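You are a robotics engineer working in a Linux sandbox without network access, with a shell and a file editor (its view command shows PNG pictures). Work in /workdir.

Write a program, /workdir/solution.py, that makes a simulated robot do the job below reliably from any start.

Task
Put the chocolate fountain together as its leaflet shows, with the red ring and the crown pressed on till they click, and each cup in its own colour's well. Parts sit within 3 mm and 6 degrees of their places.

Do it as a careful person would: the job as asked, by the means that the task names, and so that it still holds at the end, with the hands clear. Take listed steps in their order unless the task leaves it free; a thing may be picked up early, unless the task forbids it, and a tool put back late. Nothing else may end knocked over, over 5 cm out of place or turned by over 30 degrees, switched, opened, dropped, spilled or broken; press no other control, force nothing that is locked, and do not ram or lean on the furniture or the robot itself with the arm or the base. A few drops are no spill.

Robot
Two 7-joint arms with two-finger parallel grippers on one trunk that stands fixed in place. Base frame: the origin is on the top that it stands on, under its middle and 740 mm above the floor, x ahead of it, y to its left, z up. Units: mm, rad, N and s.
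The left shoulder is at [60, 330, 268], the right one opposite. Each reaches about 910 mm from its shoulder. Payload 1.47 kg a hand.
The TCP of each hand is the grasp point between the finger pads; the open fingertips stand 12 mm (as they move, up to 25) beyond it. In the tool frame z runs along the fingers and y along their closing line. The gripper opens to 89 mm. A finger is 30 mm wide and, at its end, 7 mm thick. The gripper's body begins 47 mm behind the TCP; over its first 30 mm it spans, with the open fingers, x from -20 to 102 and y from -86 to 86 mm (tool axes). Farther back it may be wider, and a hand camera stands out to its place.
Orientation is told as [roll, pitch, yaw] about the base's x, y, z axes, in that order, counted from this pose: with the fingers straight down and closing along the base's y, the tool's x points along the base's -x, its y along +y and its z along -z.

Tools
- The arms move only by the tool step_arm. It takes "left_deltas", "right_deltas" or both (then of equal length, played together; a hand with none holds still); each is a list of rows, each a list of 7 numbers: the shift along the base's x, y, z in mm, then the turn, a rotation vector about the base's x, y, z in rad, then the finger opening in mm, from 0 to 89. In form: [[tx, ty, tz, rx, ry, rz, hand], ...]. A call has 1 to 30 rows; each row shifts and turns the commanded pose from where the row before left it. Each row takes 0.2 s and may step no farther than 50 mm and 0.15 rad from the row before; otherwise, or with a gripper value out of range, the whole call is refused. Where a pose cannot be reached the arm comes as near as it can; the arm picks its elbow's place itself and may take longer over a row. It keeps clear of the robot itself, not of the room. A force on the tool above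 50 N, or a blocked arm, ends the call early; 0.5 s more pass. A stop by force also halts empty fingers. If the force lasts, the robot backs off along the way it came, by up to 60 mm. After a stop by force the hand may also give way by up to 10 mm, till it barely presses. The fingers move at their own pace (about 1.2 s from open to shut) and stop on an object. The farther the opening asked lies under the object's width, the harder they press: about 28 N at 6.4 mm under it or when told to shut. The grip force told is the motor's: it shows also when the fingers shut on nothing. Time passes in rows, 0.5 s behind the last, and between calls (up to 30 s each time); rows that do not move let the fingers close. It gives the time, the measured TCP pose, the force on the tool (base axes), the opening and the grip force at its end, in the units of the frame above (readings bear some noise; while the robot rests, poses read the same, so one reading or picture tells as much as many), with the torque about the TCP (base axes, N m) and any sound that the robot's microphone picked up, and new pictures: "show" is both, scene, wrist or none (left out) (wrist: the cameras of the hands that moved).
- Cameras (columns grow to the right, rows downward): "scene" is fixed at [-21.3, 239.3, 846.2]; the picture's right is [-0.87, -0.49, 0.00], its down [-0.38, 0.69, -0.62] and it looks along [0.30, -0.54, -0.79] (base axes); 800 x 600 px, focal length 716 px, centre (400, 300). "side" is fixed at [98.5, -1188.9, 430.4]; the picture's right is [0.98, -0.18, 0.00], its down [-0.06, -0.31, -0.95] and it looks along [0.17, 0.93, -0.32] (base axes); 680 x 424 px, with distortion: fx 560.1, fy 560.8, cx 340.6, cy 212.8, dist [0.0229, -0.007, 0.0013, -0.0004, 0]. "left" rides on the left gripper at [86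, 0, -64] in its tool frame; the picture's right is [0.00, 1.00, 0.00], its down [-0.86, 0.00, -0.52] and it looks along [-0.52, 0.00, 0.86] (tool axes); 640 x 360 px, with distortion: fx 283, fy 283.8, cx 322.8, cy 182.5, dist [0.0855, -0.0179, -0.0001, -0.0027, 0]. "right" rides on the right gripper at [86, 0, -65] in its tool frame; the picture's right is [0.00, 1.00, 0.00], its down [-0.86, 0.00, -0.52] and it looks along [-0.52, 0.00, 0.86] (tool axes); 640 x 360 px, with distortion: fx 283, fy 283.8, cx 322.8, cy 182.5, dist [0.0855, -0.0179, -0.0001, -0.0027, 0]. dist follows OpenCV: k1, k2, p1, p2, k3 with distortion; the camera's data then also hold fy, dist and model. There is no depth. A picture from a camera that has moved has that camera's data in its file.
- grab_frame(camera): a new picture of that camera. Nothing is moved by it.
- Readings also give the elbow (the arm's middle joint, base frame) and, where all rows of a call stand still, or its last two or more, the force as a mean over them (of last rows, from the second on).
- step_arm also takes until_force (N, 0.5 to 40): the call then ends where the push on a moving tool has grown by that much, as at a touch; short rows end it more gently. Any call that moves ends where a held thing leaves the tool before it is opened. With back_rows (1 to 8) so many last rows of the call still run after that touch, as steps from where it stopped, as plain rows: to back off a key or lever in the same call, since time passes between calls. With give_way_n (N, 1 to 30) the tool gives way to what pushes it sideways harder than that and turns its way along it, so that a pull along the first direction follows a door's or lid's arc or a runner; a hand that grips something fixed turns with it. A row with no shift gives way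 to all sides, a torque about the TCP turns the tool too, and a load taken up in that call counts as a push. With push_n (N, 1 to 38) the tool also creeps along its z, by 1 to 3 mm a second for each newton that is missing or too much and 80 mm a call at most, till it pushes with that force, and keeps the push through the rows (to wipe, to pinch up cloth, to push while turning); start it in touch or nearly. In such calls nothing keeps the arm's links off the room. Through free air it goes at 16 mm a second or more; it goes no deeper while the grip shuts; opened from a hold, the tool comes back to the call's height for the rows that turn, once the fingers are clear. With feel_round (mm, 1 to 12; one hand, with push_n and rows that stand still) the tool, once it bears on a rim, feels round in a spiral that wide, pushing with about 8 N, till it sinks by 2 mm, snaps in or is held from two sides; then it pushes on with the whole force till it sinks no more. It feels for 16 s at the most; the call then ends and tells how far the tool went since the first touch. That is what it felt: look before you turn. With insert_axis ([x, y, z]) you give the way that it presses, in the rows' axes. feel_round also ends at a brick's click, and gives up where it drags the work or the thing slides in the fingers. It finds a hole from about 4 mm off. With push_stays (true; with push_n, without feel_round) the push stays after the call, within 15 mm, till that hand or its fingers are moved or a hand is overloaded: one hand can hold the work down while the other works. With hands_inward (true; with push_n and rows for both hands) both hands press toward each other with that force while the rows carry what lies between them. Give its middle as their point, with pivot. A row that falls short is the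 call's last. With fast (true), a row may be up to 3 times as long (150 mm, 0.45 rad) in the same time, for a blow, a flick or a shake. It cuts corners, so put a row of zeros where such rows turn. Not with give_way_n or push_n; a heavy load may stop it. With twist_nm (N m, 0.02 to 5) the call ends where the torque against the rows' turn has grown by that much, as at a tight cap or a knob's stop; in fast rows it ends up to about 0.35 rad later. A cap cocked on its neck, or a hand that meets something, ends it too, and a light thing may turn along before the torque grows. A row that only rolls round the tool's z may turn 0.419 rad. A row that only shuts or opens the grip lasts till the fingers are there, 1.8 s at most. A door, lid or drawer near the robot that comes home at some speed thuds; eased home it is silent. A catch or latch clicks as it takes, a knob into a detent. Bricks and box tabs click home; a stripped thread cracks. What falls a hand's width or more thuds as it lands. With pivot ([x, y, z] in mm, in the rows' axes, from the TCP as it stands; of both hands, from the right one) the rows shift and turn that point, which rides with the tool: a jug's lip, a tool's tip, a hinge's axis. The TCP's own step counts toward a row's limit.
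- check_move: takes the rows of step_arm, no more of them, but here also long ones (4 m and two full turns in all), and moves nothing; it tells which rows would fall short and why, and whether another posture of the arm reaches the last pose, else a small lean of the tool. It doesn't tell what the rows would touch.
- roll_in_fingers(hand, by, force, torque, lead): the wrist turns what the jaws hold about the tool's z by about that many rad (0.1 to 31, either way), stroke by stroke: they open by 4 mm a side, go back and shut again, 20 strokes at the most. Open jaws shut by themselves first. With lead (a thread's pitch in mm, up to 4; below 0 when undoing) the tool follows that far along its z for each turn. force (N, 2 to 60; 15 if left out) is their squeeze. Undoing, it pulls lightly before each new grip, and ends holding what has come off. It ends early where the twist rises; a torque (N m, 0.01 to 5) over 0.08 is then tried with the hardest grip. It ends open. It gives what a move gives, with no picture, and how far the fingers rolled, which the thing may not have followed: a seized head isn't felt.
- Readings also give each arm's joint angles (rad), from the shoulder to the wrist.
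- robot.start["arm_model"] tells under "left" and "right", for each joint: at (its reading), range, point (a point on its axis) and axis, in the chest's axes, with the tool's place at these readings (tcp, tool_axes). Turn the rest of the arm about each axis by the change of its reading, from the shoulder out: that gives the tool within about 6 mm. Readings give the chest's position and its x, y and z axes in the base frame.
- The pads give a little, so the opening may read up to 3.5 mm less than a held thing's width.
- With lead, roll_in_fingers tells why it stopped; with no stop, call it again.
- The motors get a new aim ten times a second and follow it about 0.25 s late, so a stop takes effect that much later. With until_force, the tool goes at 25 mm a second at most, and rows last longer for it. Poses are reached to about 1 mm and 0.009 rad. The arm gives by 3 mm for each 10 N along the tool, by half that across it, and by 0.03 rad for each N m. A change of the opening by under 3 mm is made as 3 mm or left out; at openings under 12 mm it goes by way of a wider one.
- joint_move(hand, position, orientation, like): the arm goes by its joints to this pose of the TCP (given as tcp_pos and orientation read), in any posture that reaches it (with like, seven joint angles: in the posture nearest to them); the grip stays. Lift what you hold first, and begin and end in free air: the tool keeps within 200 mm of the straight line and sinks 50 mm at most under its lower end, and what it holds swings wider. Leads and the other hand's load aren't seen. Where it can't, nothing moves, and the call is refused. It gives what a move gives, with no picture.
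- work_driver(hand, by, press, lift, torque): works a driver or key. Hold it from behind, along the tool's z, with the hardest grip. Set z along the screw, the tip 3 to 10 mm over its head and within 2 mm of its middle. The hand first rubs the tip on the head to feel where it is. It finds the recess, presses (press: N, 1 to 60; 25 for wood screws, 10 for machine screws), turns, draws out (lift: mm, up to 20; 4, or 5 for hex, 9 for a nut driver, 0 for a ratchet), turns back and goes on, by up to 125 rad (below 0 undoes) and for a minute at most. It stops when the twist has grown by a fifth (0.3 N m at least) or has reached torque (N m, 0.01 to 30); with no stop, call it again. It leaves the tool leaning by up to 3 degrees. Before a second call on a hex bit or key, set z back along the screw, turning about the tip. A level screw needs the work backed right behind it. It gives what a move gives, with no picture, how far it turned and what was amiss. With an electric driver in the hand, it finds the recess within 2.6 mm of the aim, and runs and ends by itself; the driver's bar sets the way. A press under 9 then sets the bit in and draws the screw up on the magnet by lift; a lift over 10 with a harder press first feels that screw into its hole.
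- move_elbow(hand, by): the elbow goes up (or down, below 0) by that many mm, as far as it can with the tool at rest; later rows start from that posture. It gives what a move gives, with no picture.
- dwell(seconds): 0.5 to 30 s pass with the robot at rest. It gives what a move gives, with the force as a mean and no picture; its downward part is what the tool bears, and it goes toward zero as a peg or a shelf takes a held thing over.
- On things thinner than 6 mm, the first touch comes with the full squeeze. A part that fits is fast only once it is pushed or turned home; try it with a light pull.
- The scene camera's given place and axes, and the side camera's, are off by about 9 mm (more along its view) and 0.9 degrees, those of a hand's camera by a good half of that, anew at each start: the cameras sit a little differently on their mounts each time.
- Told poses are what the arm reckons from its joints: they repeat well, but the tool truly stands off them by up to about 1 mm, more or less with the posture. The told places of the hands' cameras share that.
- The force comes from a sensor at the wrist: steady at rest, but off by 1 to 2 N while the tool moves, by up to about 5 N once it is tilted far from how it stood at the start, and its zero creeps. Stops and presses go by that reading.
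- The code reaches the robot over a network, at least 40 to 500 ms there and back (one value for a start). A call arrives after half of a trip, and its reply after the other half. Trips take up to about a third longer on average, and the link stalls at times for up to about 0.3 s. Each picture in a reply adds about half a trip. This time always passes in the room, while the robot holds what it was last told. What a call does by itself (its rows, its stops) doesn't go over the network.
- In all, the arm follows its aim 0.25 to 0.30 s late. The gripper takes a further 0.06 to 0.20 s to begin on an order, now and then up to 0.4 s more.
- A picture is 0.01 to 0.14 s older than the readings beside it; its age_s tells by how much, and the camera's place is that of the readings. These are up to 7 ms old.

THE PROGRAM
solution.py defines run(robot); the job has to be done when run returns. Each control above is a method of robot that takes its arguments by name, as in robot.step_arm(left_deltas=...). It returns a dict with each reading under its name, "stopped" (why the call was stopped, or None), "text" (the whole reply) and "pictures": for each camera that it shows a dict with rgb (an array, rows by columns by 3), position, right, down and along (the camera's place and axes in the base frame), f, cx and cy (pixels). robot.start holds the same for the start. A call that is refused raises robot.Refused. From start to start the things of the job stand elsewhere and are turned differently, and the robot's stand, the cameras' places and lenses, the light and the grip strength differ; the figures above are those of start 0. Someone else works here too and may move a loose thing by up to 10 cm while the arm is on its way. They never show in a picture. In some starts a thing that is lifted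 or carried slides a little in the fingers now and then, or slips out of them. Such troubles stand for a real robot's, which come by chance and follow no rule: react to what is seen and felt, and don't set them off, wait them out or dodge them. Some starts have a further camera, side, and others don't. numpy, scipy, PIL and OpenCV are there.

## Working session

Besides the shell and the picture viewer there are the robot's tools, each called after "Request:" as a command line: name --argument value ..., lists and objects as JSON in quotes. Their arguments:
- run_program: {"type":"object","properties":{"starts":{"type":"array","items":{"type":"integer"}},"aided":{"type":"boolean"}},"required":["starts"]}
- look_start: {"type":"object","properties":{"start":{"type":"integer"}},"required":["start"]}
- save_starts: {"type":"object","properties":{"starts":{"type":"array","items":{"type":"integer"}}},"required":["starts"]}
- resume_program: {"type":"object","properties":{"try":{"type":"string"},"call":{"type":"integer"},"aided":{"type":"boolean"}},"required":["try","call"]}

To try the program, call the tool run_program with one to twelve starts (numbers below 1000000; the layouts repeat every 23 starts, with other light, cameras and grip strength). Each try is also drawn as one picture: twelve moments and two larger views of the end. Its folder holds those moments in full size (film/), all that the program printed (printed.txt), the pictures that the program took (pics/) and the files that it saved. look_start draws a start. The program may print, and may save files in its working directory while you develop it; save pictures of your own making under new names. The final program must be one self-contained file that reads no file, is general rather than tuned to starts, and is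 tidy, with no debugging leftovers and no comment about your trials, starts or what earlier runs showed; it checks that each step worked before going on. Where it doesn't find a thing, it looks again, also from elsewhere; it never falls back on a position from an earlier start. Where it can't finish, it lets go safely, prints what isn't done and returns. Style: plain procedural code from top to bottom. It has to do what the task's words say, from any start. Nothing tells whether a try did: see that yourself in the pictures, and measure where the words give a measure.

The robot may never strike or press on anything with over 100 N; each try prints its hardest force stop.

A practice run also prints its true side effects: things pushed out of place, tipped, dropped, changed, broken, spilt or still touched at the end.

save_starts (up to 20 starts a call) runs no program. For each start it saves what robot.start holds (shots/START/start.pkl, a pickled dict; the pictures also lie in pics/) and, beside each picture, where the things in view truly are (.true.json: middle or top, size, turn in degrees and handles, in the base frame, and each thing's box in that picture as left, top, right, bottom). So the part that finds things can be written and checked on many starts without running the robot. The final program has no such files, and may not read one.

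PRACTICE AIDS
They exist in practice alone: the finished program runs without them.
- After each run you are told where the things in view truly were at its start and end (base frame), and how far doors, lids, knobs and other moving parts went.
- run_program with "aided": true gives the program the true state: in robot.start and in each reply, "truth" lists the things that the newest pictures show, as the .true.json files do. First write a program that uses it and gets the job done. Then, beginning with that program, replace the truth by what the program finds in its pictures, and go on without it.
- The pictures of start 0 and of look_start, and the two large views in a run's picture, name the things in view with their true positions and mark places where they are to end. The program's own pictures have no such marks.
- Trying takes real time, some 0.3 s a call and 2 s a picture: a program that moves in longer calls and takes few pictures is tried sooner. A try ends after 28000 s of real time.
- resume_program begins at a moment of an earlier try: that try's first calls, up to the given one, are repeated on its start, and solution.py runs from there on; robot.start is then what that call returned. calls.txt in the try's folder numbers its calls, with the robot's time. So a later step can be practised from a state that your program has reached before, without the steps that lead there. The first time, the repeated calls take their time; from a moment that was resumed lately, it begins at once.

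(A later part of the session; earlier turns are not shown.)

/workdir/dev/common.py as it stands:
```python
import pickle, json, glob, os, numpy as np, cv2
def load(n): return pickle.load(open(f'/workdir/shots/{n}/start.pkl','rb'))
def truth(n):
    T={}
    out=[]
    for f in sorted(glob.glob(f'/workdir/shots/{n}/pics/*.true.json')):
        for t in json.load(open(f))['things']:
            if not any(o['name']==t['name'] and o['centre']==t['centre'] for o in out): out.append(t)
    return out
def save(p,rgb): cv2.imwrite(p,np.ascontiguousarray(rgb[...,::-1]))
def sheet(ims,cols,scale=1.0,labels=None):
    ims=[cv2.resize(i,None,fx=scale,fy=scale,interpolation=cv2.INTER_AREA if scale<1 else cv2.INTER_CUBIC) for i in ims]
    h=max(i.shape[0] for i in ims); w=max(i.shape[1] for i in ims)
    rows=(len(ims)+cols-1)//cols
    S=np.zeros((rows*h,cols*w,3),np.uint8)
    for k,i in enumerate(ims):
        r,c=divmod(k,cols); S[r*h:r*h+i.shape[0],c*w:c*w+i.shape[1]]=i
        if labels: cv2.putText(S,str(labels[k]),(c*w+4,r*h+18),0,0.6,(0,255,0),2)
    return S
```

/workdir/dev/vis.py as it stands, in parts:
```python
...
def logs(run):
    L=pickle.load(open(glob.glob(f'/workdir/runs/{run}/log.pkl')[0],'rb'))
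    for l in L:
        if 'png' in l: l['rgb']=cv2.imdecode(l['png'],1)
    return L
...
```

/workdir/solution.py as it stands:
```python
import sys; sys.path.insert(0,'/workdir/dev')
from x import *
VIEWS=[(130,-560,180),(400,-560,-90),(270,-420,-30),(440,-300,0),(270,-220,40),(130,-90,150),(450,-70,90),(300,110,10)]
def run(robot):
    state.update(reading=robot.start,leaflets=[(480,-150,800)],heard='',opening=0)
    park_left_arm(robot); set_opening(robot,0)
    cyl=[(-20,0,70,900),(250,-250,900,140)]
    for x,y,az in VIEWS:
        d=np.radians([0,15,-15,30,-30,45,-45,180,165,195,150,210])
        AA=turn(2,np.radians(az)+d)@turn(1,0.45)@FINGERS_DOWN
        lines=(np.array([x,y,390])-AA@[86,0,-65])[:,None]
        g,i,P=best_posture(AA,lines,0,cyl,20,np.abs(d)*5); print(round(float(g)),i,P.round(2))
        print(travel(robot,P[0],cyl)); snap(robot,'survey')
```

```bash
cd /workdir && cat src/c_job.py && cat dev/build.py dev/devlog.py dev/vis.py
```

```text
from b_vision import *  # DEV
from devlog import *  # DEV


# ---------------------------------------------------------------- looking

POLE = (-20, 0, 70, 900)
# Places of the hand camera, 400 mm up, with the way that it faces; between them they show the whole table.
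LOOKOUTS = [(220, -620, 90), (380, -620, 90), (300, -540, 60), (300, -300, 60), (380, -460, 150), (220, 100, 270),
            (300, 180, 270), (380, 100, 270), (300, -60, 300), (220, -460, 270), (380, -140, 0), (220, -220, 60)]
ORDER = ["bowl", "ring", "auger", "tower", "large tier", "medium tier", "small tier", "crown", *CUPS]
YAWS = turn(2, np.radians(np.arange(0, 360, 10)))


def look(robot):
    play(robot, rows_for(np.zeros(3), np.zeros(3), state["opening"], 1), show="wrist")
    reading = state["reading"]
    record(reading)  # DEV
    return make_view(reading["pictures"]["right"], *tool_pose(), reading["right_gripper_width"])


def obstacles(*leave_out):
    things = {**state["loose"], "base": state["base"]}
    return [POLE] + [cylinder for name, place in things.items() if name not in leave_out and place is not None
                     for cylinder in cylinders_of(name, place)]


def views_of_table(robot):
    """Pictures from all the look-outs; anything as tall as the tower may stand anywhere meanwhile."""
    set_opening(robot, 0)
    cylinders, views = obstacles() + [(250, -250, 900, 140)], []
    aside = np.radians([0, 15, -15, 30, -30])
    for x, y, facing in LOOKOUTS:
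        axes = turn(2, np.radians(facing) + aside) @ turn(1, 0.35) @ FINGERS_DOWN
        points = ([x, y, 400] - axes @ [86, 0, -65])[:, None]
        gap, _, path = best_posture(axes, points, 0, cylinders, 20, 10 * np.abs(aside))
        if gap > 5 and travel(robot, path[0], cylinders):
            views.append(look(robot))
    return views


def survey(robot):
    """Finds the base, the leaflet and all parts that are not yet fitted; tells whether the base was found."""
    views = views_of_table(robot)
    if len(views) < 2:
        return False
    state["surveys"] += 1
    state["table colour"] = table_colour(views)
    base = state["base"]
    if base is None or rate(views, "base", base, 12)[0] < 0.5:
        base = find_base(views)
    note_sightings(views, "base", base, 16)
    calibrate()
    quality, base = rate(views, "base", base, 12)
    if quality < 0.5:
        return False
    state["base"] = base
    state["loose"] = find_parts(views, [name for name in ORDER if name not in state["fitted"]],
                                cylinders_of("base", base))
    for name, place in state["loose"].items():
        note_sightings(views, name, place, 5)
    calibrate()
    if not state["wells"]:
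        state["wells"] = match_wells(views, base)
        (x, y, _), _, _ = find_leaflet(views)[0]
        state["leaflets"] = [(x - 5, y, LEAFLET[1] + 10), (x - 5, y + 1000, 400)]
    note("survey", len(views), quality, base[0], base[2], state["leaflets"][0], mount())  # DEV
    note("      ", *[f"{n[:2]} {p[0][0]:.0f},{p[0][1]:.0f} {max(q for q, r, m in state['rated'] if r is p):.2f}/{max(q for q, r, m in state['rated'] if r is not p and m == n):.2f}" for n, p in state["loose"].items()])  # DEV
    return True


def see_fountain(view):
    """Brings the fountain's place up to date; tells whether it shows near where it was."""
    place, share = fit([view], "base", state["base"], [8, 8, 0, 0, 0, 0.05])
    note("   fountain", share[0], place[0] - state["base"][0], place[2] - state["base"][2])  # DEV
    if share[0] > 0.35:
        state["base"] = place
    return share[0] > 0.35


def study_base(robot):
    """Looks closely at the base from three sides, which also settles the camera's calibration."""
    views, axes = [], YAWS @ FINGERS_DOWN
    for sector in np.split(np.arange(36), 3):
        points = state["base"][0] + 170 * UP + 0 * axes[sector, None, 0]
        gap, _, path = best_posture(axes[sector], points, 60, obstacles(), 20, np.abs(np.arange(12) - 5.5))
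        set_opening(robot, 60)
        if gap > 5 and travel(robot, path[0], obstacles()):
            views.append(look(robot))
    note_sightings(views, "base", state["base"], 8)
    calibrate()
    state["base"] = fit(views, "base", state["base"], span_for("base", 8))[0]
    note("study", len(views), state["base"][0], state["base"][2], mount())  # DEV


# ---------------------------------------------------------------- taking a part

# The width between the pads, and the height of the fingertips over the part's foot.
GRASP = {"base": (34, 55), "bowl": (42, 6), "ring": (44, 1.5), "auger": (25.6, 55), "tower": (40.7, 88),
         "large tier": (54.5, 17), "medium tier": (48.5, 16.5), "small tier": (43, 16.5), "crown": (49.5, 6),
         "cup": (40, 13)}
CLICKING = ("ring", "crown")


def height_of(name):
    return max(z for _, z in SECTION[shape_of(name)])


def hold_for(name, lean):
    """The place of a part in the tool's frame when the hand takes it at this lean."""
    width, tips = GRASP[shape_of(name)]
    axes = (turn(1, lean) @ FINGERS_DOWN).T
    return tip_reach(width) * UP - (tips + 15 * abs(np.sin(lean))) * axes[:, 2], axes, 0.0


def tool_for(point, yaw):
    """The tool's pose that brings the held part's foot upright to this point."""
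    axes = yaw @ state["hold"][1].T
    return point - axes @ state["hold"][0], axes


def held_place():
    tcp, axes = tool_pose()
    return tcp + axes @ state["hold"][0], axes @ state["hold"][1], state["hold"][2]


def holding(name):
    return abs(state["reading"]["right_gripper_width"] + 1 - GRASP[shape_of(name)][0]) < 4


def see_held(view, name, span):
    """Brings the held part's place in the fingers up to date; tells whether it shows there."""
    (origin, part_axes, spin), share = fit([view], name, held_place(), span)
    tcp, axes = tool_pose()
    note("   held", share[0], (origin - held_place()[0]) @ part_axes, (held_place()[1].T @ part_axes)[0, 2], state["reading"]["right_gripper_width"])  # DEV
    if share[0] > 0.35:
        state["hold"] = (origin - tcp) @ axes, axes.T @ part_axes, spin
    return share[0] > 0.35


def load_balls(name):
    """Balls round the held part, in the tool's frame."""
    balls = [(*((r - 6) * heading(angle) + z * UP), 7) for r, z in SECTION[shape_of(name)] if r > 10
             for angle in np.arange(0, 6.2, 0.78)]
    return carried(np.array(balls), *state["hold"][:2])


def plan_station(point, low, high, opening, cylinders):
    """The best yaw for moving the hold up and down over a point, with its clearance and the posture at the top."""
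    tcp, axes = tool_for(point, YAWS)
    lines = tcp[:, None] + np.linspace(low, high, 4)[:, None] * UP
    gap, index, path = best_posture(axes, lines, opening, cylinders, 15, state["shunned"])
    return gap, YAWS[index], None if path is None else path[-1]


def seat_station(name):
    """A part's seat, the least and greatest height over it that the hand needs, and what is in the hand's way."""
    seat = state["base"][0] + seat_of(name, state["base"][2])
    if name in CUPS:
        return seat, 0, 90, [c for c in obstacles(name) if np.hypot(*(seat[:2] - c[:2])) > 5]
    top = max(c[3] for c in cylinders_of("base", state["base"]))
    origin, axes, _ = state["hold"]
    palm = (np.array([[-20, 0, -47], [20, 0, -47]]) - origin) @ axes[:, 2]
    return seat, max(top + 3 - palm.min() - seat[2], 0), top + 70 - seat[2], obstacles(name, "base")


def choose_hold(name, point, hover):
    """The first lean of the hand, upright for choice, with room enough both to take the part and to fit it."""
    leans = (0.7, 0.5, 0.85, 0.3, -0.7, -0.5, -0.85, 0) if name in CUPS else (0, 0.2, -0.2, 0.35, -0.35)
    width, choices = GRASP[shape_of(name)][0], []
    for lean in leans:
        state["hold"] = hold_for(name, lean)
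        gap = plan_station(point, 0, hover, width + 16, obstacles(name))[0]
        if name != "base":
            seat, low, high, cylinders = seat_station(name)
            gap = min(gap, plan_station(seat, low, high, width + 8, cylinders)[0])
        choices.append((min(gap, 12) - 0.5 * len(choices), lean))
        if gap > 10:
            break
    state["hold"] = hold_for(name, max(choices)[1])
    note(name, "lean", max(choices)[1], max(choices)[0])  # DEV


def go_over(robot, point, low, high, opening, near, far, load=None):
    """Takes the hold high over a point; returns the yaw at which it got there, or None."""
    gap, yaw, posture = plan_station(point, low, high, opening, near)
    if gap > 0 and travel(robot, posture, far, load) and settle_at(robot, *tool_for(point + high * UP, yaw)):
        return yaw
    note("   go_over failed", gap, state["reading"]["stopped"])  # DEV
    shun(yaw)
    return None


def shun(yaw):
    """Makes the planner avoid this yaw and those near it."""
    state["shunned"] = state["shunned"] + 20 * (YAWS[:, :, 0] @ yaw[:, 0] > 0.8)


def rise(robot, height):
    """Goes straight up; a stop that only tells of a changed load does not end the move."""
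    goal = tool_pose()[0] + height * UP
    return move_to(robot, goal, step=15) or move_to(robot, goal, step=5)


def grasp(robot, name, place):
    """Looks at a part from close by, goes down round it and grips it; returns the yaw of the hold, or None."""
    width, tips = GRASP[shape_of(name)]
    hover = max(height_of(name) - tips + 50, 100)
    choose_hold(name, place[0], hover)
    set_opening(robot, width + 16)
    yaw = go_over(robot, place[0], 0, hover, width + 16, obstacles(name), obstacles())
    if yaw is None:
        return None
    start = tool_pose()[0][2]
    for height in (20, 0):
        view = look(robot)
        quality, found = rate([view], name, place, 8)
        note("   seen", quality, found[0] - place[0])  # DEV
        if quality < 0.45:
            state["loose"].pop(name, None)
            break
        note_sightings([view], name, found, 2)
        calibrate()
        place = rate([view], name, found, 2)[1]
        settle_at(robot, *tool_for(place[0] + (held_place()[0][2] - place[0][2]) * UP, yaw))
        if not move_to(robot, *tool_for(place[0] + height * UP, yaw), step=4, until_force=6):
            note("   blocked", held_place()[0])  # DEV
            shun(yaw)
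            state["loose"].pop(name, None)
            break
    else:
        settle_at(robot, *tool_for(place[0], yaw))
        set_opening(robot, width - 9)
        state["loose"].pop(name, None)
        if holding(name):
            state["hold"] = (*state["hold"][:2], place[2] - np.arctan2(yaw[1, 0], yaw[0, 0]))
            see_held(look(robot), name, [3, 2, 0, 0, 0, 0.3 * (name == "auger")])
            return yaw
        note("   no grip", state["reading"]["right_gripper_width"])  # DEV
        set_opening(robot, width + 16)
    rise(robot, start - tool_pose()[0][2])
    return None


# ---------------------------------------------------------------- fitting a part

def force():
    return np.array(state["reading"]["right_force"], float) - state["free force"]


def note_free_force():
    state["free force"] = np.array(state["reading"]["right_force"], float)


def lower(robot, point, yaw):
    """Lowers the held part's foot to the point, or till it touches something; tells whether it touched."""
    for _ in range(12):
        over = held_place()[0][2] - point[2]
        if over < 1:
            break
        if not move_to(robot, *tool_for(point + max(over - 30, 0) * UP, yaw), step=2, until_force=5):
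            return True
    return False


def press(robot, limit, depth):
    """Presses down in small steps and gives way sideways, till a click, the force limit or the depth; eases off."""
    lowest = tool_pose()[0][2] - depth
    for _ in range(40):
        if "snap" in state["heard"] or force()[2] > limit or tool_pose()[0][2] < lowest:
            break
        if not play(robot, rows_for(np.r_[np.clip(0.1 * force()[:2], -1, 1), -1.2], np.zeros(3), state["opening"], 2)):
            break
        trace.append(force().round().tolist())  # DEV
    note("   pressed", held_place()[0], state["heard"], trace[-3:], state["reading"]["stopped"]); trace.clear()  # DEV
    for _ in range(3):
        if force()[2] > 3:
            play(robot, rows_for(0.3 * force()[2] * UP, np.zeros(3), state["opening"], 2))


def feel_for_hole(robot):
    rows = [[0, 0, 0, 0, 0, 0, float(state["opening"])]] * 5
    play(robot, rows, push_n=10, feel_round=4, insert_axis=[0, 0, -1])
    note("   felt", held_place()[0], state["reading"]["text"][-300:])  # DEV


def work_home(robot, name, seat, low, yaw):
    """Lowers the held part onto its seat, and feels for the way where it catches; tells whether it got there."""
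    aim = seat + (low if low > 0 else -5) * UP
    for stage in range(4):
        touched = lower(robot, aim, yaw)
        over = held_place()[0][2] - seat[2]
        note("   lowered", touched, held_place()[0] - seat, state["heard"])  # DEV
        if not holding(name):
            return False
        if over < low + 2.5 or "snap" in state["heard"]:
            return True
        if stage % 2:
            feel_for_hole(robot)
        else:
            press(robot, 12, 3)
        aim[:2] = held_place()[0][:2]
    return False


def press_with_fingertips(robot, name):
    """Presses on a part's upper rim with the ends of the fingers."""
    (inner, _), (outer, top) = SECTION[name][:2]
    rise(robot, height_of(name) + 10)
    set_opening(robot, max(inner + outer - 7, 36))
    axes = tool_pose()[1]
    axes = turn(2, np.arctan2(-axes[0, 1], axes[1, 1])) @ FINGERS_DOWN
    tcp = state["base"][0] + (SEAT[name] + top + tip_reach(state["opening"])) * UP
    settle_at(robot, tcp + 10 * UP, axes)
    note_free_force()
    move_to(robot, tcp - 2 * UP, step=1.5, until_force=5)
    press(robot, 42, 4)


def is_seated(view, name):
    """Whether the picture shows a part on its seat; one that stands too high is noted as loose there."""
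    seat = state["base"][0] + seat_of(name, state["base"][2])
    place, share = fit([view], name, upright(seat), [1.5, 1.5, 25, 0, 0, np.pi * (name == "auger")])
    quality = share[0] * min(0.4 + hue_share(view, name, place), 1)
    note("   seated", quality, place[0] - seat)  # DEV
    if quality > 0.35 and place[0][2] > seat[2] + 5:
        state["loose"][name] = place
    return quality > 0.35 and abs(place[0][2] - seat[2]) <= 5


def insert(robot, name):
    """Takes the held part to its seat; tells whether it got there. If not, the hand is clear of the fountain."""
    width = GRASP[shape_of(name)][0]
    seat, low, high, near = seat_station(name)
    yaw = go_over(robot, seat, low, high, width + 8, near, obstacles(), load_balls(name))
    if yaw is None:
        return False
    slide = [6, 2, 12, 0, 0.25, 0.5 * (name == "auger")]
    view = look(robot)
    if not holding(name) or not see_held(view, name, slide):
        return False
    if not see_fountain(dict(view, load=carried(load_balls(name), *tool_pose())[:, :3])):
        return False
    seat, low, high, _ = seat_station(name)
    settle_at(robot, *tool_for(seat + (high - 50) * UP, yaw))
    if not see_held(look(robot), name, slide):
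        return False
    seat, low, high, _ = seat_station(name)
    settle_at(robot, *tool_for(seat + (high - 60) * UP, yaw))
    note_free_force()
    state["heard"] = ""
    if work_home(robot, name, seat, low, yaw):
        return True
    rise(robot, seat[2] + high - held_place()[0][2])
    shun(yaw)
    return False


def put_down(robot, name, point):
    """Stands the held part on the table again."""
    width = GRASP[shape_of(name)][0]
    yaw = go_over(robot, point, 0, 100, width + 16, obstacles(), obstacles(), load_balls(name))
    if yaw is not None:
        lower(robot, point - 20 * UP, yaw)
        set_opening(robot, width + 16)
        rise(robot, 120)
    return yaw is not None


def fit_part(robot, name):
    """Takes one part and fits it; tells whether it is seen, and if need be heard, to be home."""
    place = state["loose"][name]
    if grasp(robot, name, place) is None:
        return False
    rise(robot, 100)
    for _ in range(3):
        if not holding(name):
            note("   lost", state["reading"]["stopped"])  # DEV
            return False
        if insert(robot, name):
            break
    else:
        for _ in range(3):
            if not holding(name) or put_down(robot, name, place[0]):
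                break
        return False
    if name in CLICKING:
        press(robot, 40, 5)
    set_opening(robot, GRASP[shape_of(name)][0] + 8)
    for _ in range(2):
        if name in CLICKING and "snap" not in state["heard"]:
            press_with_fingertips(robot, name)
    rise(robot, max(height_of(name) - GRASP[shape_of(name)][1] + 30, 80))
    view = look(robot)
    return is_seated(view, name) and (name not in CLICKING or "snap" in state["heard"])


# ---------------------------------------------------------------- the job

def roomier_stand():
    """A small shift and turn of the base that leaves the hand room between the wells and the arm's column."""
    origin, _, spin = state["base"]
    x, y, turned = (a.ravel() for a in np.meshgrid(np.arange(-42, 43, 3), np.arange(-42, 43, 3), np.arange(-0.4, 0.41, 0.05)))
    middles = origin + np.stack([x, y, 0 * x], 1)
    wells = middles[:, None] + WELL_RADIUS * heading((spin + turned)[:, None] + WELL_ANGLES)
    from_column = np.linalg.norm((wells - SHOULDER["right"])[..., :2], axis=-1).min(1)
    bulk_moved = np.linalg.norm(middles - origin + 28 * (heading(spin + turned) - heading(spin)), axis=1)
    cost = np.maximum(142 - from_column, 0) ** 2 + np.hypot(x, y) + 40 * np.abs(turned)
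    cost += 1e6 * (np.maximum(np.hypot(x, y), bulk_moved) > 42)
    for cx, cy, radius, _ in obstacles("base"):
        gap = np.minimum(np.hypot(middles[:, 0] - cx, middles[:, 1] - cy) - 66,
                         np.hypot(wells[..., 0] - cx, wells[..., 1] - cy).min(1) - 24) - radius
        cost += 0.5 * np.maximum(35 - gap, 0) ** 2 + 1e6 * (gap < 8)
    best, staying = np.argmin(cost), np.argmin(np.hypot(x, y) + np.abs(turned))
    note("stand", from_column[staying], from_column[best], x[best], y[best], turned[best])  # DEV
    if from_column[staying] > 134 or from_column[best] < from_column[staying] + 4:
        return None
    return middles[best], turned[best]


def make_room(robot):
    """Slides the base a little by its boss, with half its weight taken, if its wells are too near the arm."""
    stand = roomier_stand()
    if stand is None:
        return
    yaw = grasp(robot, "base", state["base"])
    if yaw is None:
        return
    note_free_force()
    start, axes = tool_pose()
    play(robot, rows_for(2.4 * UP, np.zeros(3), state["opening"], 2))
    play(robot, rows_for(stand[0] - held_place()[0] * [1, 1, 0], stand[1] * UP, state["opening"], 2), until_force=15)
    note("   slid", force(), state["reading"]["stopped"])  # DEV
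    play(robot, rows_for(np.clip([0.15, 0.15, 0.3] * force(), -4, 4), np.zeros(3), state["opening"], 2))
    set_opening(robot, 50)
    turned = Rotation.from_matrix(tool_pose()[1] @ axes.T).as_rotvec()[2]
    state["base"] = upright(held_place()[0] * [1, 1, 0], state["base"][2] + turned)
    state["surveys"] += 0.5
    rise(robot, 100)
    study_base(robot)


def assemble(robot):
    park_left_arm(robot)
    if not (survey(robot) or survey(robot)):
        return
    study_base(robot)
    make_room(robot)
    for name in ORDER:
        state["shunned"] = np.zeros(len(YAWS))
        for _ in range(5):
            if name not in state["loose"]:
                survey(robot)
            if name in state["loose"] and fit_part(robot, name):
                state["fitted"].append(name)
                break
        else:
            return


def run(robot):
    state.update(reading=robot.start, opening=89, heard="", leaflets=[(430, -150, 800)], mount=np.zeros(6),
                 sightings=[], surveys=0, base=None, wells={}, loose={}, fitted=[], shunned=np.zeros(len(YAWS)))
    try:  # DEV
        pass; assemble(robot)  # DEV
    finally:  # DEV
        dump()  # DEV
    # FINAL assemble(robot)
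    missing = [name for name in ORDER if name not in state["fitted"]]
    if missing:
        print("Not done:", ", ".join(missing))
import sys,re
final=len(sys.argv)>1 and sys.argv[1]=='final'
out=[]
for f in ('a_motion','b_vision','c_job'):
    for l in open(f'/workdir/src/{f}.py').read().split('\n'):
        if re.match(r'from (a_motion|b_vision) import',l): continue
        if l.startswith('from devlog') and not final: l="import sys; sys.path.insert(0,'/workdir/dev'); from devlog import *"
        if final and l.rstrip().endswith('# DEV'): continue
        if '# FINAL ' in l:
            if not final: continue
            l=l.replace('# FINAL ','')
        if not final and 'print("   ' in l: l=l.replace('print(','note(')
        out.append(l)
s=re.sub(r'\n{4,}','\n\n\n','\n'.join(out)).rstrip()+'\n'
open('/workdir/solution.py','w').write(s); compile(s,'solution.py','exec'); print(s.count('\n'),'lines')
import pickle, numpy as np, sys, copy
LOG=[]; trace=[]; LINES=[]
def _state():
    f=sys._getframe(1)
    while 'state' not in f.f_globals: f=f.f_back
    return f.f_globals['state']
def fmt(x):
    if isinstance(x,(float,np.floating)): return '%.2f'%x
    if isinstance(x,np.ndarray): return '['+' '.join('%.1f'%v for v in x.ravel())+']'
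    if isinstance(x,tuple): return '('+' '.join(map(fmt,x))+')'
    return str(x)
def note(*a):
    s=_state(); line='%3d %4.0f '%(len(LOG)-1,s['reading']['clock'])+' '.join(map(fmt,a)); LINES.append(line)
    if s.get('loud'): print(line)
    else: open('notes.txt','a').write(line+'\n')
def mount():
    s=_state(); return (s['mount']*[1,1,1,500,500,500],s.get('residual'))
def record(r):
    s=_state(); p=dict(r['pictures']['right']); p.update(tag=sys._getframe(2).f_code.co_name,state={k:v for k,v in r.items() if k not in('pictures',)},truth=r.get('truth'),
        mem=copy.deepcopy({k:v for k,v in s.items() if k in('mount','base','wells','loose','fitted','hold','leaflets','table colour')}))
    import cv2; p['png']=cv2.imencode('.jpg',p.pop('rgb'),[cv2.IMWRITE_JPEG_QUALITY,98])[1]
    LOG.append(p)
def dump(): pickle.dump(LOG,open('log.pkl','wb'))
import sys; sys.path[:0]=['/workdir/dev','/workdir/src']
from common import *
import b_vision as V
from b_vision import *
def view_of(l):
    s=l['state']; A=Rotation.from_euler('xyz',s['right_orientation']).as_matrix()@FINGERS_DOWN
    v=make_view(l,np.array(s['right_tcp_pos'],float),A,s['right_gripper_width']); v['rgb']=l['rgb']; v['tag']=l.get('tag'); v['truth']=l.get('truth'); v['tcp']=np.array(s['right_tcp_pos'],float); v['tool']=A
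    return v
def logs(run):
    L=pickle.load(open(glob.glob(f'/workdir/runs/{run}/log.pkl')[0],'rb'))
    for l in L:
        if 'png' in l: l['rgb']=cv2.imdecode(l['png'],1)
    return L
def draw(v,items,zoom=3,size=None):
    im=cv2.resize(v['rgb'],None,fx=zoom,fy=zoom,interpolation=cv2.INTER_CUBIC); allp=[]
    m=cv2.resize(open_area(v),None,fx=zoom,fy=zoom)<0.5; im[m]=im[m]//2+np.uint8([0,0,60])
    for name,place in items:
        px=expected_edges(v,name,place)[0]; allp.append(px)
        for p in px: cv2.circle(im,tuple(np.int32((p+0.5)*zoom)),1,(0,255,0),-1)
    if size:
        p=np.vstack(allp)
        if len(p)==0: return np.zeros((size,size,3),np.uint8)
        c=((p.max(0)+p.min(0))/2+.5)*zoom; h=int((p.max(0)-p.min(0)).max()*zoom*0.6)+10
        im=cv2.resize(cv2.getRectSubPix(im,(2*h,2*h),tuple(map(float,c))),(size,size),interpolation=cv2.INTER_AREA)
    return im
def flat(x,y,z=0,spin=0): return (np.array([x,y,z],float),np.eye(3),spin)
SURVEYS=sorted(os.path.basename(p) for p in glob.glob('/workdir/runs/01[89]_start*'))
NAMES={'fountain base':'base','fountain bowl':'bowl','fountain auger':'auger','fountain tower':'tower','large fountain tier':'large tier','medium fountain tier':'medium tier','small fountain tier':'small tier','topping cup':'cup','sealing ring':'ring','fountain crown':'crown','fountain leaflet':'leaflet'}
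def truths(L):
    out=[]
    for l in L:
        for t in l['truth'] or []:
            if t['name'] in NAMES and not any(o[0]==NAMES[t['name']] and np.allclose(o[3],t['centre'][:2]) for o in out):
                c=np.array(t['centre'][:2],float); spin=np.radians(t['yaw']-90)
                out.append((NAMES[t['name']],c-28*heading(spin)[:2] if 'base' in t['name'] else c,spin,c))
    return out
state.update(fitted=[],mount=np.zeros(6),surveys=0,sightings=[],wells=dict(zip(CUPS,WELL_ANGLES)))
```

```bash
cd /workdir && cp solution.py dev/old_survey_solution.py && python3 dev/build.py
```

```text
1207 lines
```

Request:
run_program --starts '[46]' --aided true

```text
start 46: the program ran to its end; ended at 986 s after 637 calls; force stops 0; side effects: none; picture: runs/020_start46/film.png
truly, at the start (base frame, mm): fountain base middle [211.0, -206.0, 44.0], turned -90.0 degrees; fountain bowl middle [190.0, -21.0, 14.0], turned 172.0 degrees; fountain auger middle [283.0, -482.0, 61.0], turned -94.0 degrees; fountain tower middle [410.0, -407.0, 68.0], turned -138.0 degrees; large fountain tier middle [181.0, -434.0, 14.0], turned 150.0 degrees; medium fountain tier middle [360.0, -70.0, 14.0], turned -90.0 degrees; small fountain tier middle [354.0, -169.0, 14.0], turned -92.0 degrees; topping cup middle [300.0, -407.0, 17.0], turned -74.0 degrees; topping cup middle [393.0, -521.0, 17.0], turned 121.0 degrees; topping cup middle [311.0, -346.0, 17.0], turned -93.0 degrees; sealing ring middle [410.0, 27.0, 5.0], turned 5.0 degrees; fountain crown middle [364.0, -271.0, 12.0], turned -80.0 degrees; spinner crank middle [714.0, -100.0, 288.0], turned to 0.0 degrees (shut 0.0, open 360.0); lid middle [720.0, 80.0, 354.0], turned 170.0 degrees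; salad oil bottle middle [720.0, 80.0, 259.0], turned 170.0 degrees; bee guard middle [412.0, 170.0, 7.0], turned -90.0 degrees
truly, at the end (base frame, mm): fountain base middle [202.0, -187.0, 44.0], turned -69.0 degrees; fountain bowl middle [227.0, -177.0, 64.0], turned 90.0 degrees; fountain auger middle [227.0, -178.0, 137.0], turned -17.0 degrees; fountain tower middle [227.0, -178.0, 122.0], turned -76.0 degrees; large fountain tier middle [227.0, -178.0, 108.0], turned -9.0 degrees; medium fountain tier middle [227.0, -178.0, 138.0], turned -89.0 degrees; small fountain tier middle [227.0, -177.0, 166.0], turned -71.0 degrees; topping cup middle [138.0, -146.0, 27.0], turned -174.0 degrees; topping cup middle [140.0, -211.0, 27.0], turned 150.0 degrees; topping cup middle [181.0, -260.0, 27.0], turned 127.0 degrees; sealing ring middle [227.0, -178.0, 71.0], turned 42.0 degrees; fountain crown middle [227.0, -178.0, 194.0], turned -50.0 degrees; feeder basin middle [245.0, 400.0, 12.0], turned -90.0 degrees; ant moat middle [350.0, 505.0, 11.0], turned -90.0 degrees; fountain leaflet middle [578.0, -330.0, 133.0], turned -88.0 degrees; feeder flower middle [355.0, 344.0, 5.0], turned -90.0 degrees
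truly, parts that move: spinner crank turns from 0 (shut) to 360 (open) degrees: 0 at the start, 0 to 0 on the way, 0 at the end
```

View /workdir/runs/020_start46/film.png

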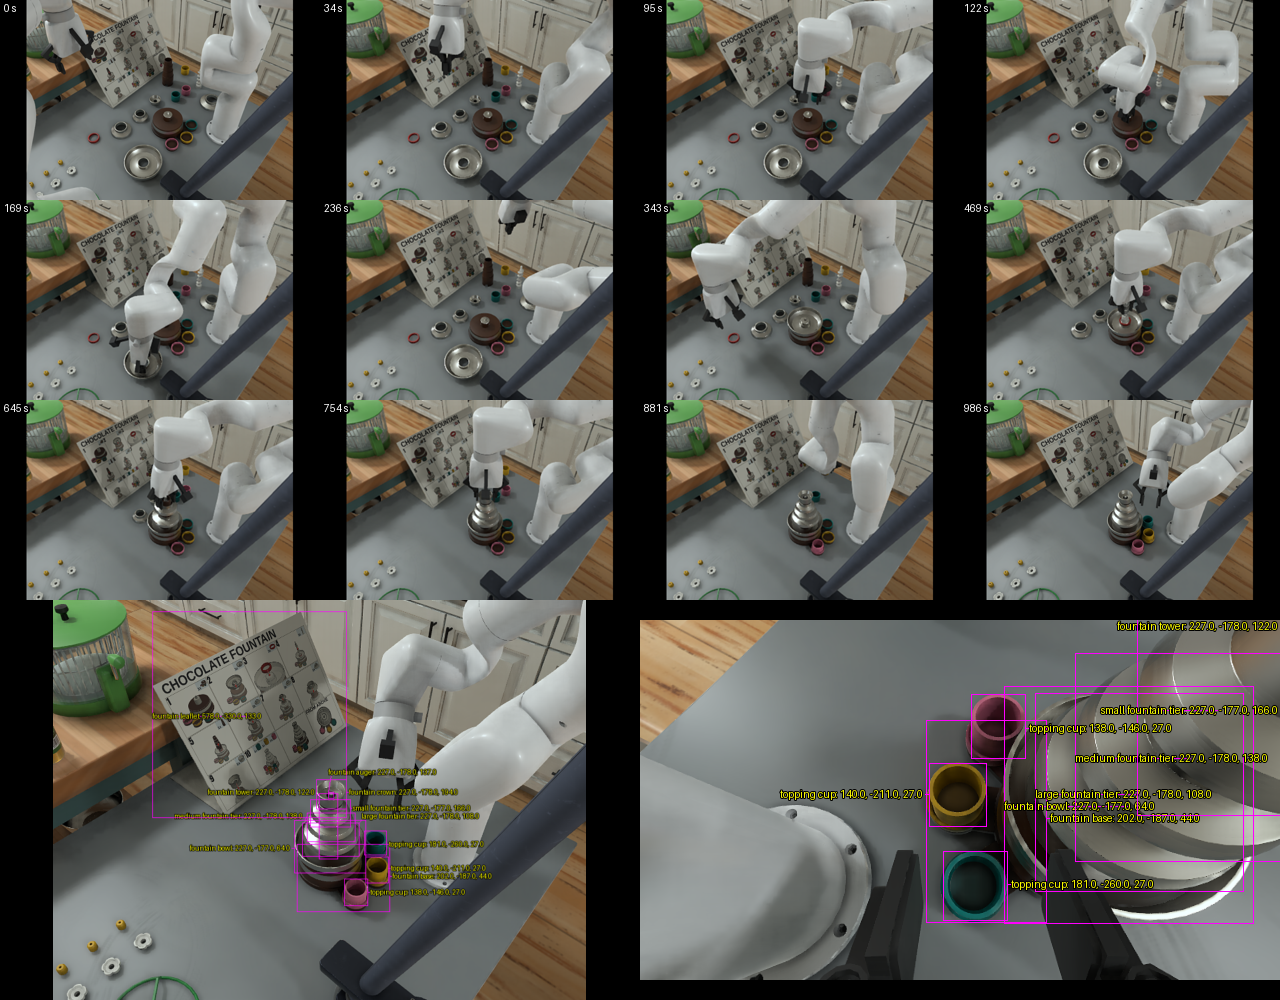

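```bash
cd /workdir && cat runs/020_start46/notes.txt; cat runs/020_start46/printed.txt | head; ls runs/020_start46
```

```text
 11   51 survey 12 0.94 [236.1 -207.1 0.0] 3.15 (477.61 -334.52 220) ([-7.6 0.6 9.3 2.3 1.0 2.1] 0.21)
 11   51        ye 393,-521 0.98/0.38 ri 410,27 0.98/0.37 te 310,-347 0.96/0.39 pi 300,-408 0.94/0.39 sm 353,-169 0.94/0.65 me 359,-70 0.93/0.63 cr 364,-272 0.92/0.81 la 180,-435 0.89/0.59 bo 188,-22 0.86/0.36 to 409,-408 0.81/0.26 au 282,-483 0.69/0.38
 14   96 study 3 [236.9 -207.2 0.0] 3.15 ([-7.7 0.4 9.4 2.0 1.0 2.0] 0.21)
 14   96 stand 122.12 137.46 -12 27 0.40
 14   96 base lean 0 12.00
 15  107    seen 0.89 [-0.4 0.1 0.0]
 16  116    seen 0.82 [0.0 -0.1 0.0]
 17  122    held 0.84 [-0.4 1.1 0.0] -0.00 33.60
 17  128    slid [1.3 -4.2 -13.1] None
 20  150 study 3 [226.1 -178.6 0.0] 3.50 ([-7.7 0.5 9.4 2.1 1.0 2.0] 0.23)
 20  150 bowl lean 0 12.00
 21  159    seen 0.84 [0.4 -0.2 0.0]
 22  167    seen 0.82 [0.1 -0.5 0.0]
 23  172    held 0.85 [0.5 1.0 -0.0] -0.00 41.60
 24  180    held 0.78 [0.2 -0.6 -0.1] -0.00 41.60
 24  180    fountain 0.26 [0.5 0.8 0.0] 0.01
 25  185    held 0.80 [0.0 0.2 0.2] 0.00 41.60
 25  185    fountain 0.32 [0.4 0.9 0.0] 0.02
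 26  189    held 0.81 [-0.0 -0.1 -0.1] -0.00 41.60
 26  189    fountain 0.34 [0.0 0.8 0.0] 0.02
 38  266 survey 12 0.91 [225.8 -178.1 0.0] 3.51 (477.61 -334.52 220) ([-7.7 0.6 9.4 2.3 1.0 2.1] 0.23)
 38  266        ye 393,-521 0.98/0.38 ri 410,26 0.98/0.38 te 310,-347 0.95/0.39 pi 300,-408 0.94/0.39 me 360,-71 0.92/0.62 sm 354,-170 0.92/0.65 cr 364,-272 0.91/0.81 la 180,-435 0.89/0.59 bo 189,-24 0.86/0.40 to 409,-408 0.85/0.31 au 283,-483 0.66/0.43
 38  266 bowl lean 0 12.00
 39  297    seen 0.91 [0.8 -0.2 0.0]
 40  303    seen 0.86 [0.2 0.1 0.0]
 41  311    held 0.84 [0.1 -0.6 -0.0] -0.00 41.30
 42  318    held 0.82 [0.2 0.3 0.1] 0.00 41.30
 42  318    fountain 0.87 [0.7 -0.2 0.0] -0.00
 43  321    held 0.81 [-0.5 -0.4 0.3] -0.01 41.30
 43  328    lowered True [0.0 0.1 0.1] 
 44  333    seated 0.79 [0.3 0.4 -0.7]
 44  333 ring lean 0 12.00
 45  342    seen 0.97 [0.5 -0.6 0.0]
 46  349    seen 0.95 [-0.0 -0.2 0.0]
 47  354    held 0.94 [0.1 -0.9 0.0] 0.00 43.50
 48  363    held 0.89 [-0.7 0.1 -0.1] -0.01 43.50
 48  363    fountain 0.87 [-0.0 0.0 0.0] 0.01
 49  368    held 0.82 [0.5 0.3 -0.3] -0.01 43.50
 49  374    lowered True [0.3 -0.3 0.8] 
 49  383    pressed [227.4 -177.6 60.7]  [[-1.0, 1.0, 17.0], [1.0, -0.0, 15.0], [-0.0, -2.0, 15.0]] None
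 49  396    pressed [227.6 -178.2 72.0] snap [[-1.0, -1.0, 8.0], [-2.0, -1.0, 10.0], [-0.0, 3.0, 7.0]] None
 50  402    seated 0.86 [0.7 -0.0 -2.8]
 50  402 auger lean 0 12.00
 51  411    seen 0.79 [0.3 -0.2 0.0]
 52  421    seen 0.64 [0.0 -0.6 0.0]
 53  430    held 0.68 [-0.4 -0.3 -0.0] 0.00 25.60
 54  438    held 0.66 [-1.0 -0.9 -1.0] 0.02 25.60
 54  438    fountain 0.91 [-0.2 -0.7 0.0] -0.01
 55  441    held 0.63 [0.0 0.4 -0.7] 0.02 25.60
 55  446    lowered True [0.5 0.2 6.9] 
 55  450    pressed [226.6 -178.8 82.9]  [[-0.0, -3.0, 7.0], [-1.0, -2.0, 11.0], [-2.0, -2.0, 13.0]] None
 55  453    lowered True [0.3 0.1 7.3] 
 55  468    felt [225.5 -179.8 72.8] 5.236, -2.094]
the right tool went since the first touch: [2.2, 0.7, -10.1]
chest position: [-0.0, 0.0, 267.9]
chest axes: [[1.0, 0.0, 0.0], [0.0, 1.0, 0.0], [0.0, 0.0, 1.0]]
stopped in row 5 (right hand): it sank and bears again, or is held from two sides; the commanded pose is now the measured one
 55  469    lowered True [-0.1 -0.7 -3.4] 
 56  474    seated 0.59 [0.1 0.3 -0.8]
 56  474 tower lean 0 12.00
 57  482    seen 0.81 [0.3 -0.7 0.0]
 58  490    seen 0.85 [0.0 0.0 0.0]
 59  500    held 0.72 [-0.6 -0.8 0.0] 0.00 40.60
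 60  508    held 0.85 [0.0 -0.4 -0.6] -0.01 40.60
 60  508    fountain 0.84 [-0.1 0.5 0.0] 0.00
 61  513    held 0.84 [-0.2 -0.2 0.4] 0.00 40.60
 61  534    lowered True [0.5 -0.6 0.6] 
 62  539    seated 0.84 [0.2 -0.8 0.1]
 62  539 large tier lean 0 12.00
 63  550    seen 0.91 [-0.0 -0.2 0.0]
 64  556    seen 0.89 [-0.1 -0.3 0.0]
 65  564    held 0.84 [-0.3 1.4 -0.0] -0.00 54.40
 65  568    refused [0.8 -0.9 -0.6 2.6 1.9 -0.6 -2.2] [0.8 -1.0 -0.3 2.4 1.3 0.0 -2.2]
 66  577    held 0.79 [0.4 -2.4 -0.6] 0.00 54.40
 66  577    fountain 0.77 [0.6 -0.5 0.0] -0.00
 67  582    held 0.81 [-0.0 0.1 -0.1] 0.00 54.40
 67  597    lowered False [-0.4 -0.9 20.9] 
 68  601    seated 0.65 [-0.5 -0.7 -0.6]
 68  601 medium tier lean 0 12.00
 69  610    seen 0.90 [0.1 -0.5 0.0]
 70  616    seen 0.93 [0.4 -0.1 0.0]
 71  625    held 0.85 [0.1 -0.9 0.0] -0.00 47.70
 72  633    held 0.86 [0.3 0.2 -0.4] 0.00 47.70
 72  633    fountain 0.77 [-0.4 -0.1 0.0] -0.00
 73  636    held 0.86 [0.4 -0.1 0.1] 0.00 47.70
 73  649    lowered True [0.8 0.7 -0.3] 
 74  653    seated 0.59 [-0.2 -0.5 -1.0]
 74  653 small tier lean 0 12.00
 75  664    seen 0.89 [0.2 -0.4 0.0]
 76  670    seen 0.84 [-0.0 -0.3 0.0]
 77  680    held 0.82 [-0.6 -1.0 0.0] 0.00 42.90
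 78  690    held 0.81 [-0.2 0.2 -0.3] -0.00 42.90
 78  690    fountain 0.80 [-0.1 -0.0 0.0] -0.00
 79  694    held 0.82 [0.4 0.1 0.2] -0.00 42.90
 79  705    lowered True [1.0 0.2 -0.5] 
 80  709    seated 0.75 [0.2 0.4 -0.0]
 80  709 crown lean 0 12.00
 81  714    seen 0.87 [0.3 -0.8 0.0]
 82  722    seen 0.71 [0.0 -0.3 0.0]
 83  732    held 0.70 [0.2 -0.3 0.0] -0.00 49.60
 84  740    held 0.67 [0.3 -0.3 -0.4] -0.00 49.60
 84  740    fountain 0.87 [0.0 0.0 0.0] 0.00
 85  745    held 0.66 [0.4 -0.4 -0.5] -0.01 49.60
 85  751    lowered True [0.1 0.1 0.7] 
 85  761    pressed [227.6 -178.6 177.4]  [[-1.0, -2.0, 14.0], [-1.0, -1.0, 14.0], [-1.0, -1.0, 14.0]] None
 85  785    pressed [226.4 -179.3 200.5] snap [[-2.0, -2.0, 24.0], [-2.0, -2.0, 24.0], [-1.0, -1.0, 26.0]] stopped in row 1 (right hand): the held thing left the tool; the commanded pose is now the measured one
 86  789    seated 0.74 [0.4 0.2 -0.0]
 86  789 pink cup lean 0.70 12.00
 87  798    seen 0.99 [0.0 -0.5 0.0]
 88  806    seen 0.96 [0.3 0.1 0.0]
 89  816    held 0.88 [-0.2 -0.3 0.0] 0.00 38.40
 90  831    held 0.92 [3.1 1.7 -1.5] -0.12 38.40
 90  831    fountain 0.76 [0.6 0.0 0.0] -0.00
 91  836    held 0.87 [-0.2 0.2 -0.1] 0.00 38.40
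 91  842    lowered True [-0.2 -0.0 4.9] 
 91  847    pressed [136.1 -148.5 9.9]  [[-4.0, -1.0, 9.0], [-4.0, -4.0, 10.0], [-2.0, -2.0, 4.0]] None
 91  849    lowered True [-1.8 -0.5 -0.9] 
 92  853    seated 0.98 [-0.4 0.5 0.0]
 92  853 yellow cup lean 0.50 4.10
 93  868    seen 0.99 [0.1 -0.9 0.0]
 94  876    seen 0.94 [-0.2 0.0 0.0]
 95  884    held 0.87 [-1.7 1.1 0.0] -0.00 38.40
 96  900    held 0.86 [0.9 0.2 -2.4] -0.00 38.40
 96  900    fountain 0.85 [-0.1 0.2 0.0] 0.00
 97  905    held 0.85 [0.3 0.2 0.6] -0.00 38.40
 97  913    lowered True [0.5 0.1 -1.6] 
 98  917    seated 0.99 [0.2 0.0 -1.4]
 98  917 teal cup lean 0.85 4.06
 99  934    seen 0.98 [-0.1 -0.8 0.0]
100  942    seen 0.98 [0.2 -0.0 0.0]
101  951    held 0.87 [-0.4 0.6 0.0] 0.00 38.40
102  968    held 0.98 [0.8 -0.9 -1.8] 0.04 38.40
102  968    fountain 0.81 [0.3 0.6 0.0] -0.00
103  973    held 0.98 [0.9 0.0 0.5] -0.04 38.40
103  981    lowered True [-0.6 -0.1 -1.8] 
104  985    seated 0.98 [-0.7 -0.6 0.4]
calls.txt
film
film.png
log.pkl
notes.txt
pics
printed.txt
solution.py
```

```bash
cd /workdir && ls -l --time-style=full-iso runs/020_start46 | head; ls -l --time-style=full-iso runs/020_start46/pics | awk '{print $7,$9}' | sed -n '1,12p;200,230p'; ls runs/020_start46/pics | wc -l; head -60 runs/020_start46/calls.txt | cut -c1-150; nproc; uptime
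```

```text
total 12144
-rw-r--r-- 1 agent agent    13446 1970-01-01 00:00:00.000000000 +0000 calls.txt
drwxr-xr-x 2 agent agent     4096 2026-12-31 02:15:09.123206633 +0000 film
-rw-r--r-- 1 agent agent  1446298 1970-01-01 00:00:00.000000000 +0000 film.png
-rw-r--r-- 1 agent agent 10884953 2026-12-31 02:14:42.419205657 +0000 log.pkl
-rw-r--r-- 1 agent agent     6995 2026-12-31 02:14:42.395205656 +0000 notes.txt
drwxr-xr-x 2 agent agent    12288 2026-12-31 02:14:42.368950291 +0000 pics
-rw-r--r-- 1 agent agent        0 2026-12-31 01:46:22.327143520 +0000 printed.txt
-rw-r--r-- 1 agent agent    57114 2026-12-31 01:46:22.057613817 +0000 solution.py
 
00:00:00.000000000 000_left.json
00:00:00.000000000 000_left.png
00:00:00.000000000 000_right.json
00:00:00.000000000 000_right.png
00:00:00.000000000 000_scene.json
00:00:00.000000000 000_scene.png
00:00:00.000000000 000_side.json
00:00:00.000000000 000_side.png
00:00:00.000000000 005_right.json
00:00:00.000000000 005_right.png
00:00:00.000000000 008_right.json
00:00:00.000000000 622_right.json
00:00:00.000000000 622_right.png
00:00:00.000000000 632_right.json
00:00:00.000000000 632_right.png
00:00:00.000000000 636_right.json
00:00:00.000000000 636_right.png
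00:00:00.000000000 644_right.json
00:00:00.000000000 644_right.png
00:00:00.000000000 655_right.json
00:00:00.000000000 655_right.png
00:00:00.000000000 660_right.json
00:00:00.000000000 660_right.png
00:00:00.000000000 667_right.json
00:00:00.000000000 667_right.png
00:00:00.000000000 678_right.json
00:00:00.000000000 678_right.png
00:00:00.000000000 682_right.json
00:00:00.000000000 682_right.png
00:00:00.000000000 691_right.json
00:00:00.000000000 691_right.png
218
1 4.2 s step_arm
2 6.3 s step_arm
3 8.5 s joint_move
4 9.3 s step_arm
5 11.7 s joint_move
6 13.3 s step_arm
7 15.0 s joint_move
8 15.8 s step_arm
9 17.7 s joint_move
10 18.6 s step_arm
11 22.0 s joint_move
12 22.9 s step_arm
13 24.8 s joint_move
14 26.4 s joint_move
15 27.3 s step_arm
16 28.9 s joint_move
17 29.7 s step_arm
18 31.3 s joint_move
19 32.2 s step_arm
20 34.0 s joint_move
21 34.8 s step_arm
22 36.8 s joint_move
23 38.7 s joint_move
24 39.5 s step_arm
25 41.3 s joint_move
26 43.6 s joint_move
27 45.2 s step_arm
28 46.9 s joint_move
29 48.4 s joint_move
30 50.0 s joint_move
31 50.8 s step_arm
32 81.3 s step_arm
33 83.0 s joint_move
34 83.8 s step_arm
35 84.8 s step_arm
36 89.6 s joint_move
37 90.5 s step_arm
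38 91.5 s step_arm
39 94.7 s joint_move
40 95.5 s step_arm
41 97.1 s step_arm
42 98.8 s joint_move
43 100.3 s joint_move
44 102.0 s joint_move
45 103.5 s joint_move
46 104.4 s step_arm
47 105.3 s step_arm
48 106.2 s step_arm
49 107.0 s step_arm
50 108.1 s step_arm
51 109.0 s step_arm
52 109.9 s step_arm
53 114.7 s step_arm
54 115.6 s step_arm
55 117.5 s step_arm
56 118.3 s step_arm
57 119.2 s step_arm
58 120.1 s step_arm
59 121.5 s step_arm
60 122.4 s step_arm
2
 02:17:24 up  3:14,  0 users,  load average: 0.01, 0.01, 0.09
```

```bash
cd /workdir && for d in runs/01[89]_*; do echo $d $(stat -c %y $d/solution.py | cut -c12-19) $(stat -c %y $d/log.pkl | cut -c12-19) $(tail -1 $d/calls.txt); done | sort -k2
```

```text
runs/018_start24 01:08:14 01:09:18 27 46.8 s grab_frame
runs/018_start23 01:08:14 01:09:23 27 53.5 s grab_frame
runs/018_start25 01:08:17 01:09:20 26 49.5 s grab_frame
runs/018_start27 01:08:17 01:09:25 27 53.0 s grab_frame
runs/018_start28 01:08:40 01:09:43 27 46.7 s grab_frame
runs/018_start34 01:08:40 01:09:47 27 50.6 s grab_frame
runs/018_start31 01:08:42 01:09:48 27 52.0 s grab_frame
runs/018_start30 01:08:44 01:09:48 27 49.7 s grab_frame
runs/018_start26 01:09:06 01:10:08 27 50.6 s grab_frame
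runs/018_start29 01:09:07 01:10:03 27 44.0 s grab_frame
runs/018_start33 01:09:07 01:10:06 26 47.2 s grab_frame
runs/018_start32 01:09:08 01:10:05 27 48.4 s grab_frame
runs/019_start44 01:15:59 01:17:16 26 45.6 s grab_frame
runs/019_start38 01:16:06 01:17:22 28 44.5 s grab_frame
runs/019_start36 01:16:06 01:17:24 27 47.5 s grab_frame
runs/019_start43 01:16:06 01:17:34 27 60.7 s grab_frame
runs/019_start37 01:16:36 01:17:43 27 50.0 s grab_frame
runs/019_start35 01:16:42 01:17:47 27 50.8 s grab_frame
runs/019_start41 01:16:44 01:17:49 26 49.4 s grab_frame
runs/019_start40 01:16:44 01:17:49 27 50.7 s grab_frame
runs/019_start39 01:17:16 01:18:09 26 50.7 s grab_frame
runs/019_start42 01:17:21 01:18:12 26 48.6 s grab_frame
runs/019_start45 01:17:22 01:18:16 27 52.8 s grab_frame
```

```bash
cd /workdir && cat > dev/aug.py <<'EOF'
from vis import *
for run in ['013_start100','020_start46']:
    try: L=logs(run)
    except Exception as e: print(e); continue
    last=None
    for i,l in enumerate(L):
        T=l.get('truth') or l.get('state',{}).get('truth') or []
        a=[t for t in T if t['name']=='fountain auger']; b=[t for t in T if t['name']=='fountain base']
        if a:
            s=(a[0]['centre'],a[0]['yaw'],b[0]['yaw'] if b else None)
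            if s!=last:
                h=l.get('mem',{}).get('hold'); o=l['state']['right_orientation']
                print(run,i,l.get('tag'),s,np.degrees(o[2]).round(1),None if h is None else np.degrees(h[2]).round(1), {k:v for k,v in a[0].items() if k not in('name','centre','yaw','box')})
            last=s
EOF
cd dev && python3 aug.py | cut -c1-220
```

```text
013_start100 0 bowl grip ([395.0, -586.0, 61.0], -97.0, -92.0) 150.1 None {'size': [26.0, 27.0, 122.0], 'tilt': 0, 'foot_top_z': [0.0, 122.0]}
013_start100 12 auger lift ([395.0, -585.0, 241.0], -97.0, -92.0) 90.2 None {'size': [26.0, 27.0, 122.0], 'tilt': 0, 'foot_top_z': [179.0, 302.0]}
013_start100 13 auger above ([261.0, -318.0, 151.0], -38.0, -92.0) 149.9 None {'size': [26.0, 27.0, 122.0], 'tilt': 1, 'foot_top_z': [90.0, 212.0]}
013_start100 14 auger in ([262.0, -318.0, 137.0], -38.0, -92.0) 149.8 None {'size': [26.0, 27.0, 122.0], 'tilt': 0, 'foot_top_z': [76.0, 198.0]}
013_start100 15 auger left ([262.0, -317.0, 137.0], -37.0, -92.0) 149.8 None {'size': [26.0, 27.0, 122.0], 'tilt': 0, 'foot_top_z': [76.0, 198.0]}
020_start46 0 views_of_table ([283.0, -482.0, 61.0], -94.0, -90.0) 90.0 None {'size': [26.0, 27.0, 122.0], 'tilt': 0, 'foot_top_z': [0.0, 122.0]}
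020_start46 18 study_base ([283.0, -482.0, 61.0], -94.0, -69.0) 59.9 350.2 {'size': [26.0, 27.0, 122.0], 'tilt': 0, 'foot_top_z': [0.0, 122.0]}
020_start46 54 insert ([226.0, -178.0, 218.0], -24.0, -69.0) -20.0 -7.4 {'size': [26.0, 27.0, 122.0], 'tilt': 1, 'foot_top_z': [157.0, 279.0]}
020_start46 55 insert ([226.0, -177.0, 169.0], -24.0, -69.0) -20.1 1.2 {'size': [26.0, 27.0, 122.0], 'tilt': 1, 'foot_top_z': [108.0, 230.0]}
020_start46 56 fit_part ([227.0, -178.0, 137.0], -17.0, -69.0) -20.0 17.5 {'size': [26.0, 27.0, 122.0], 'tilt': 0, 'foot_top_z': [76.0, 198.0]}
```

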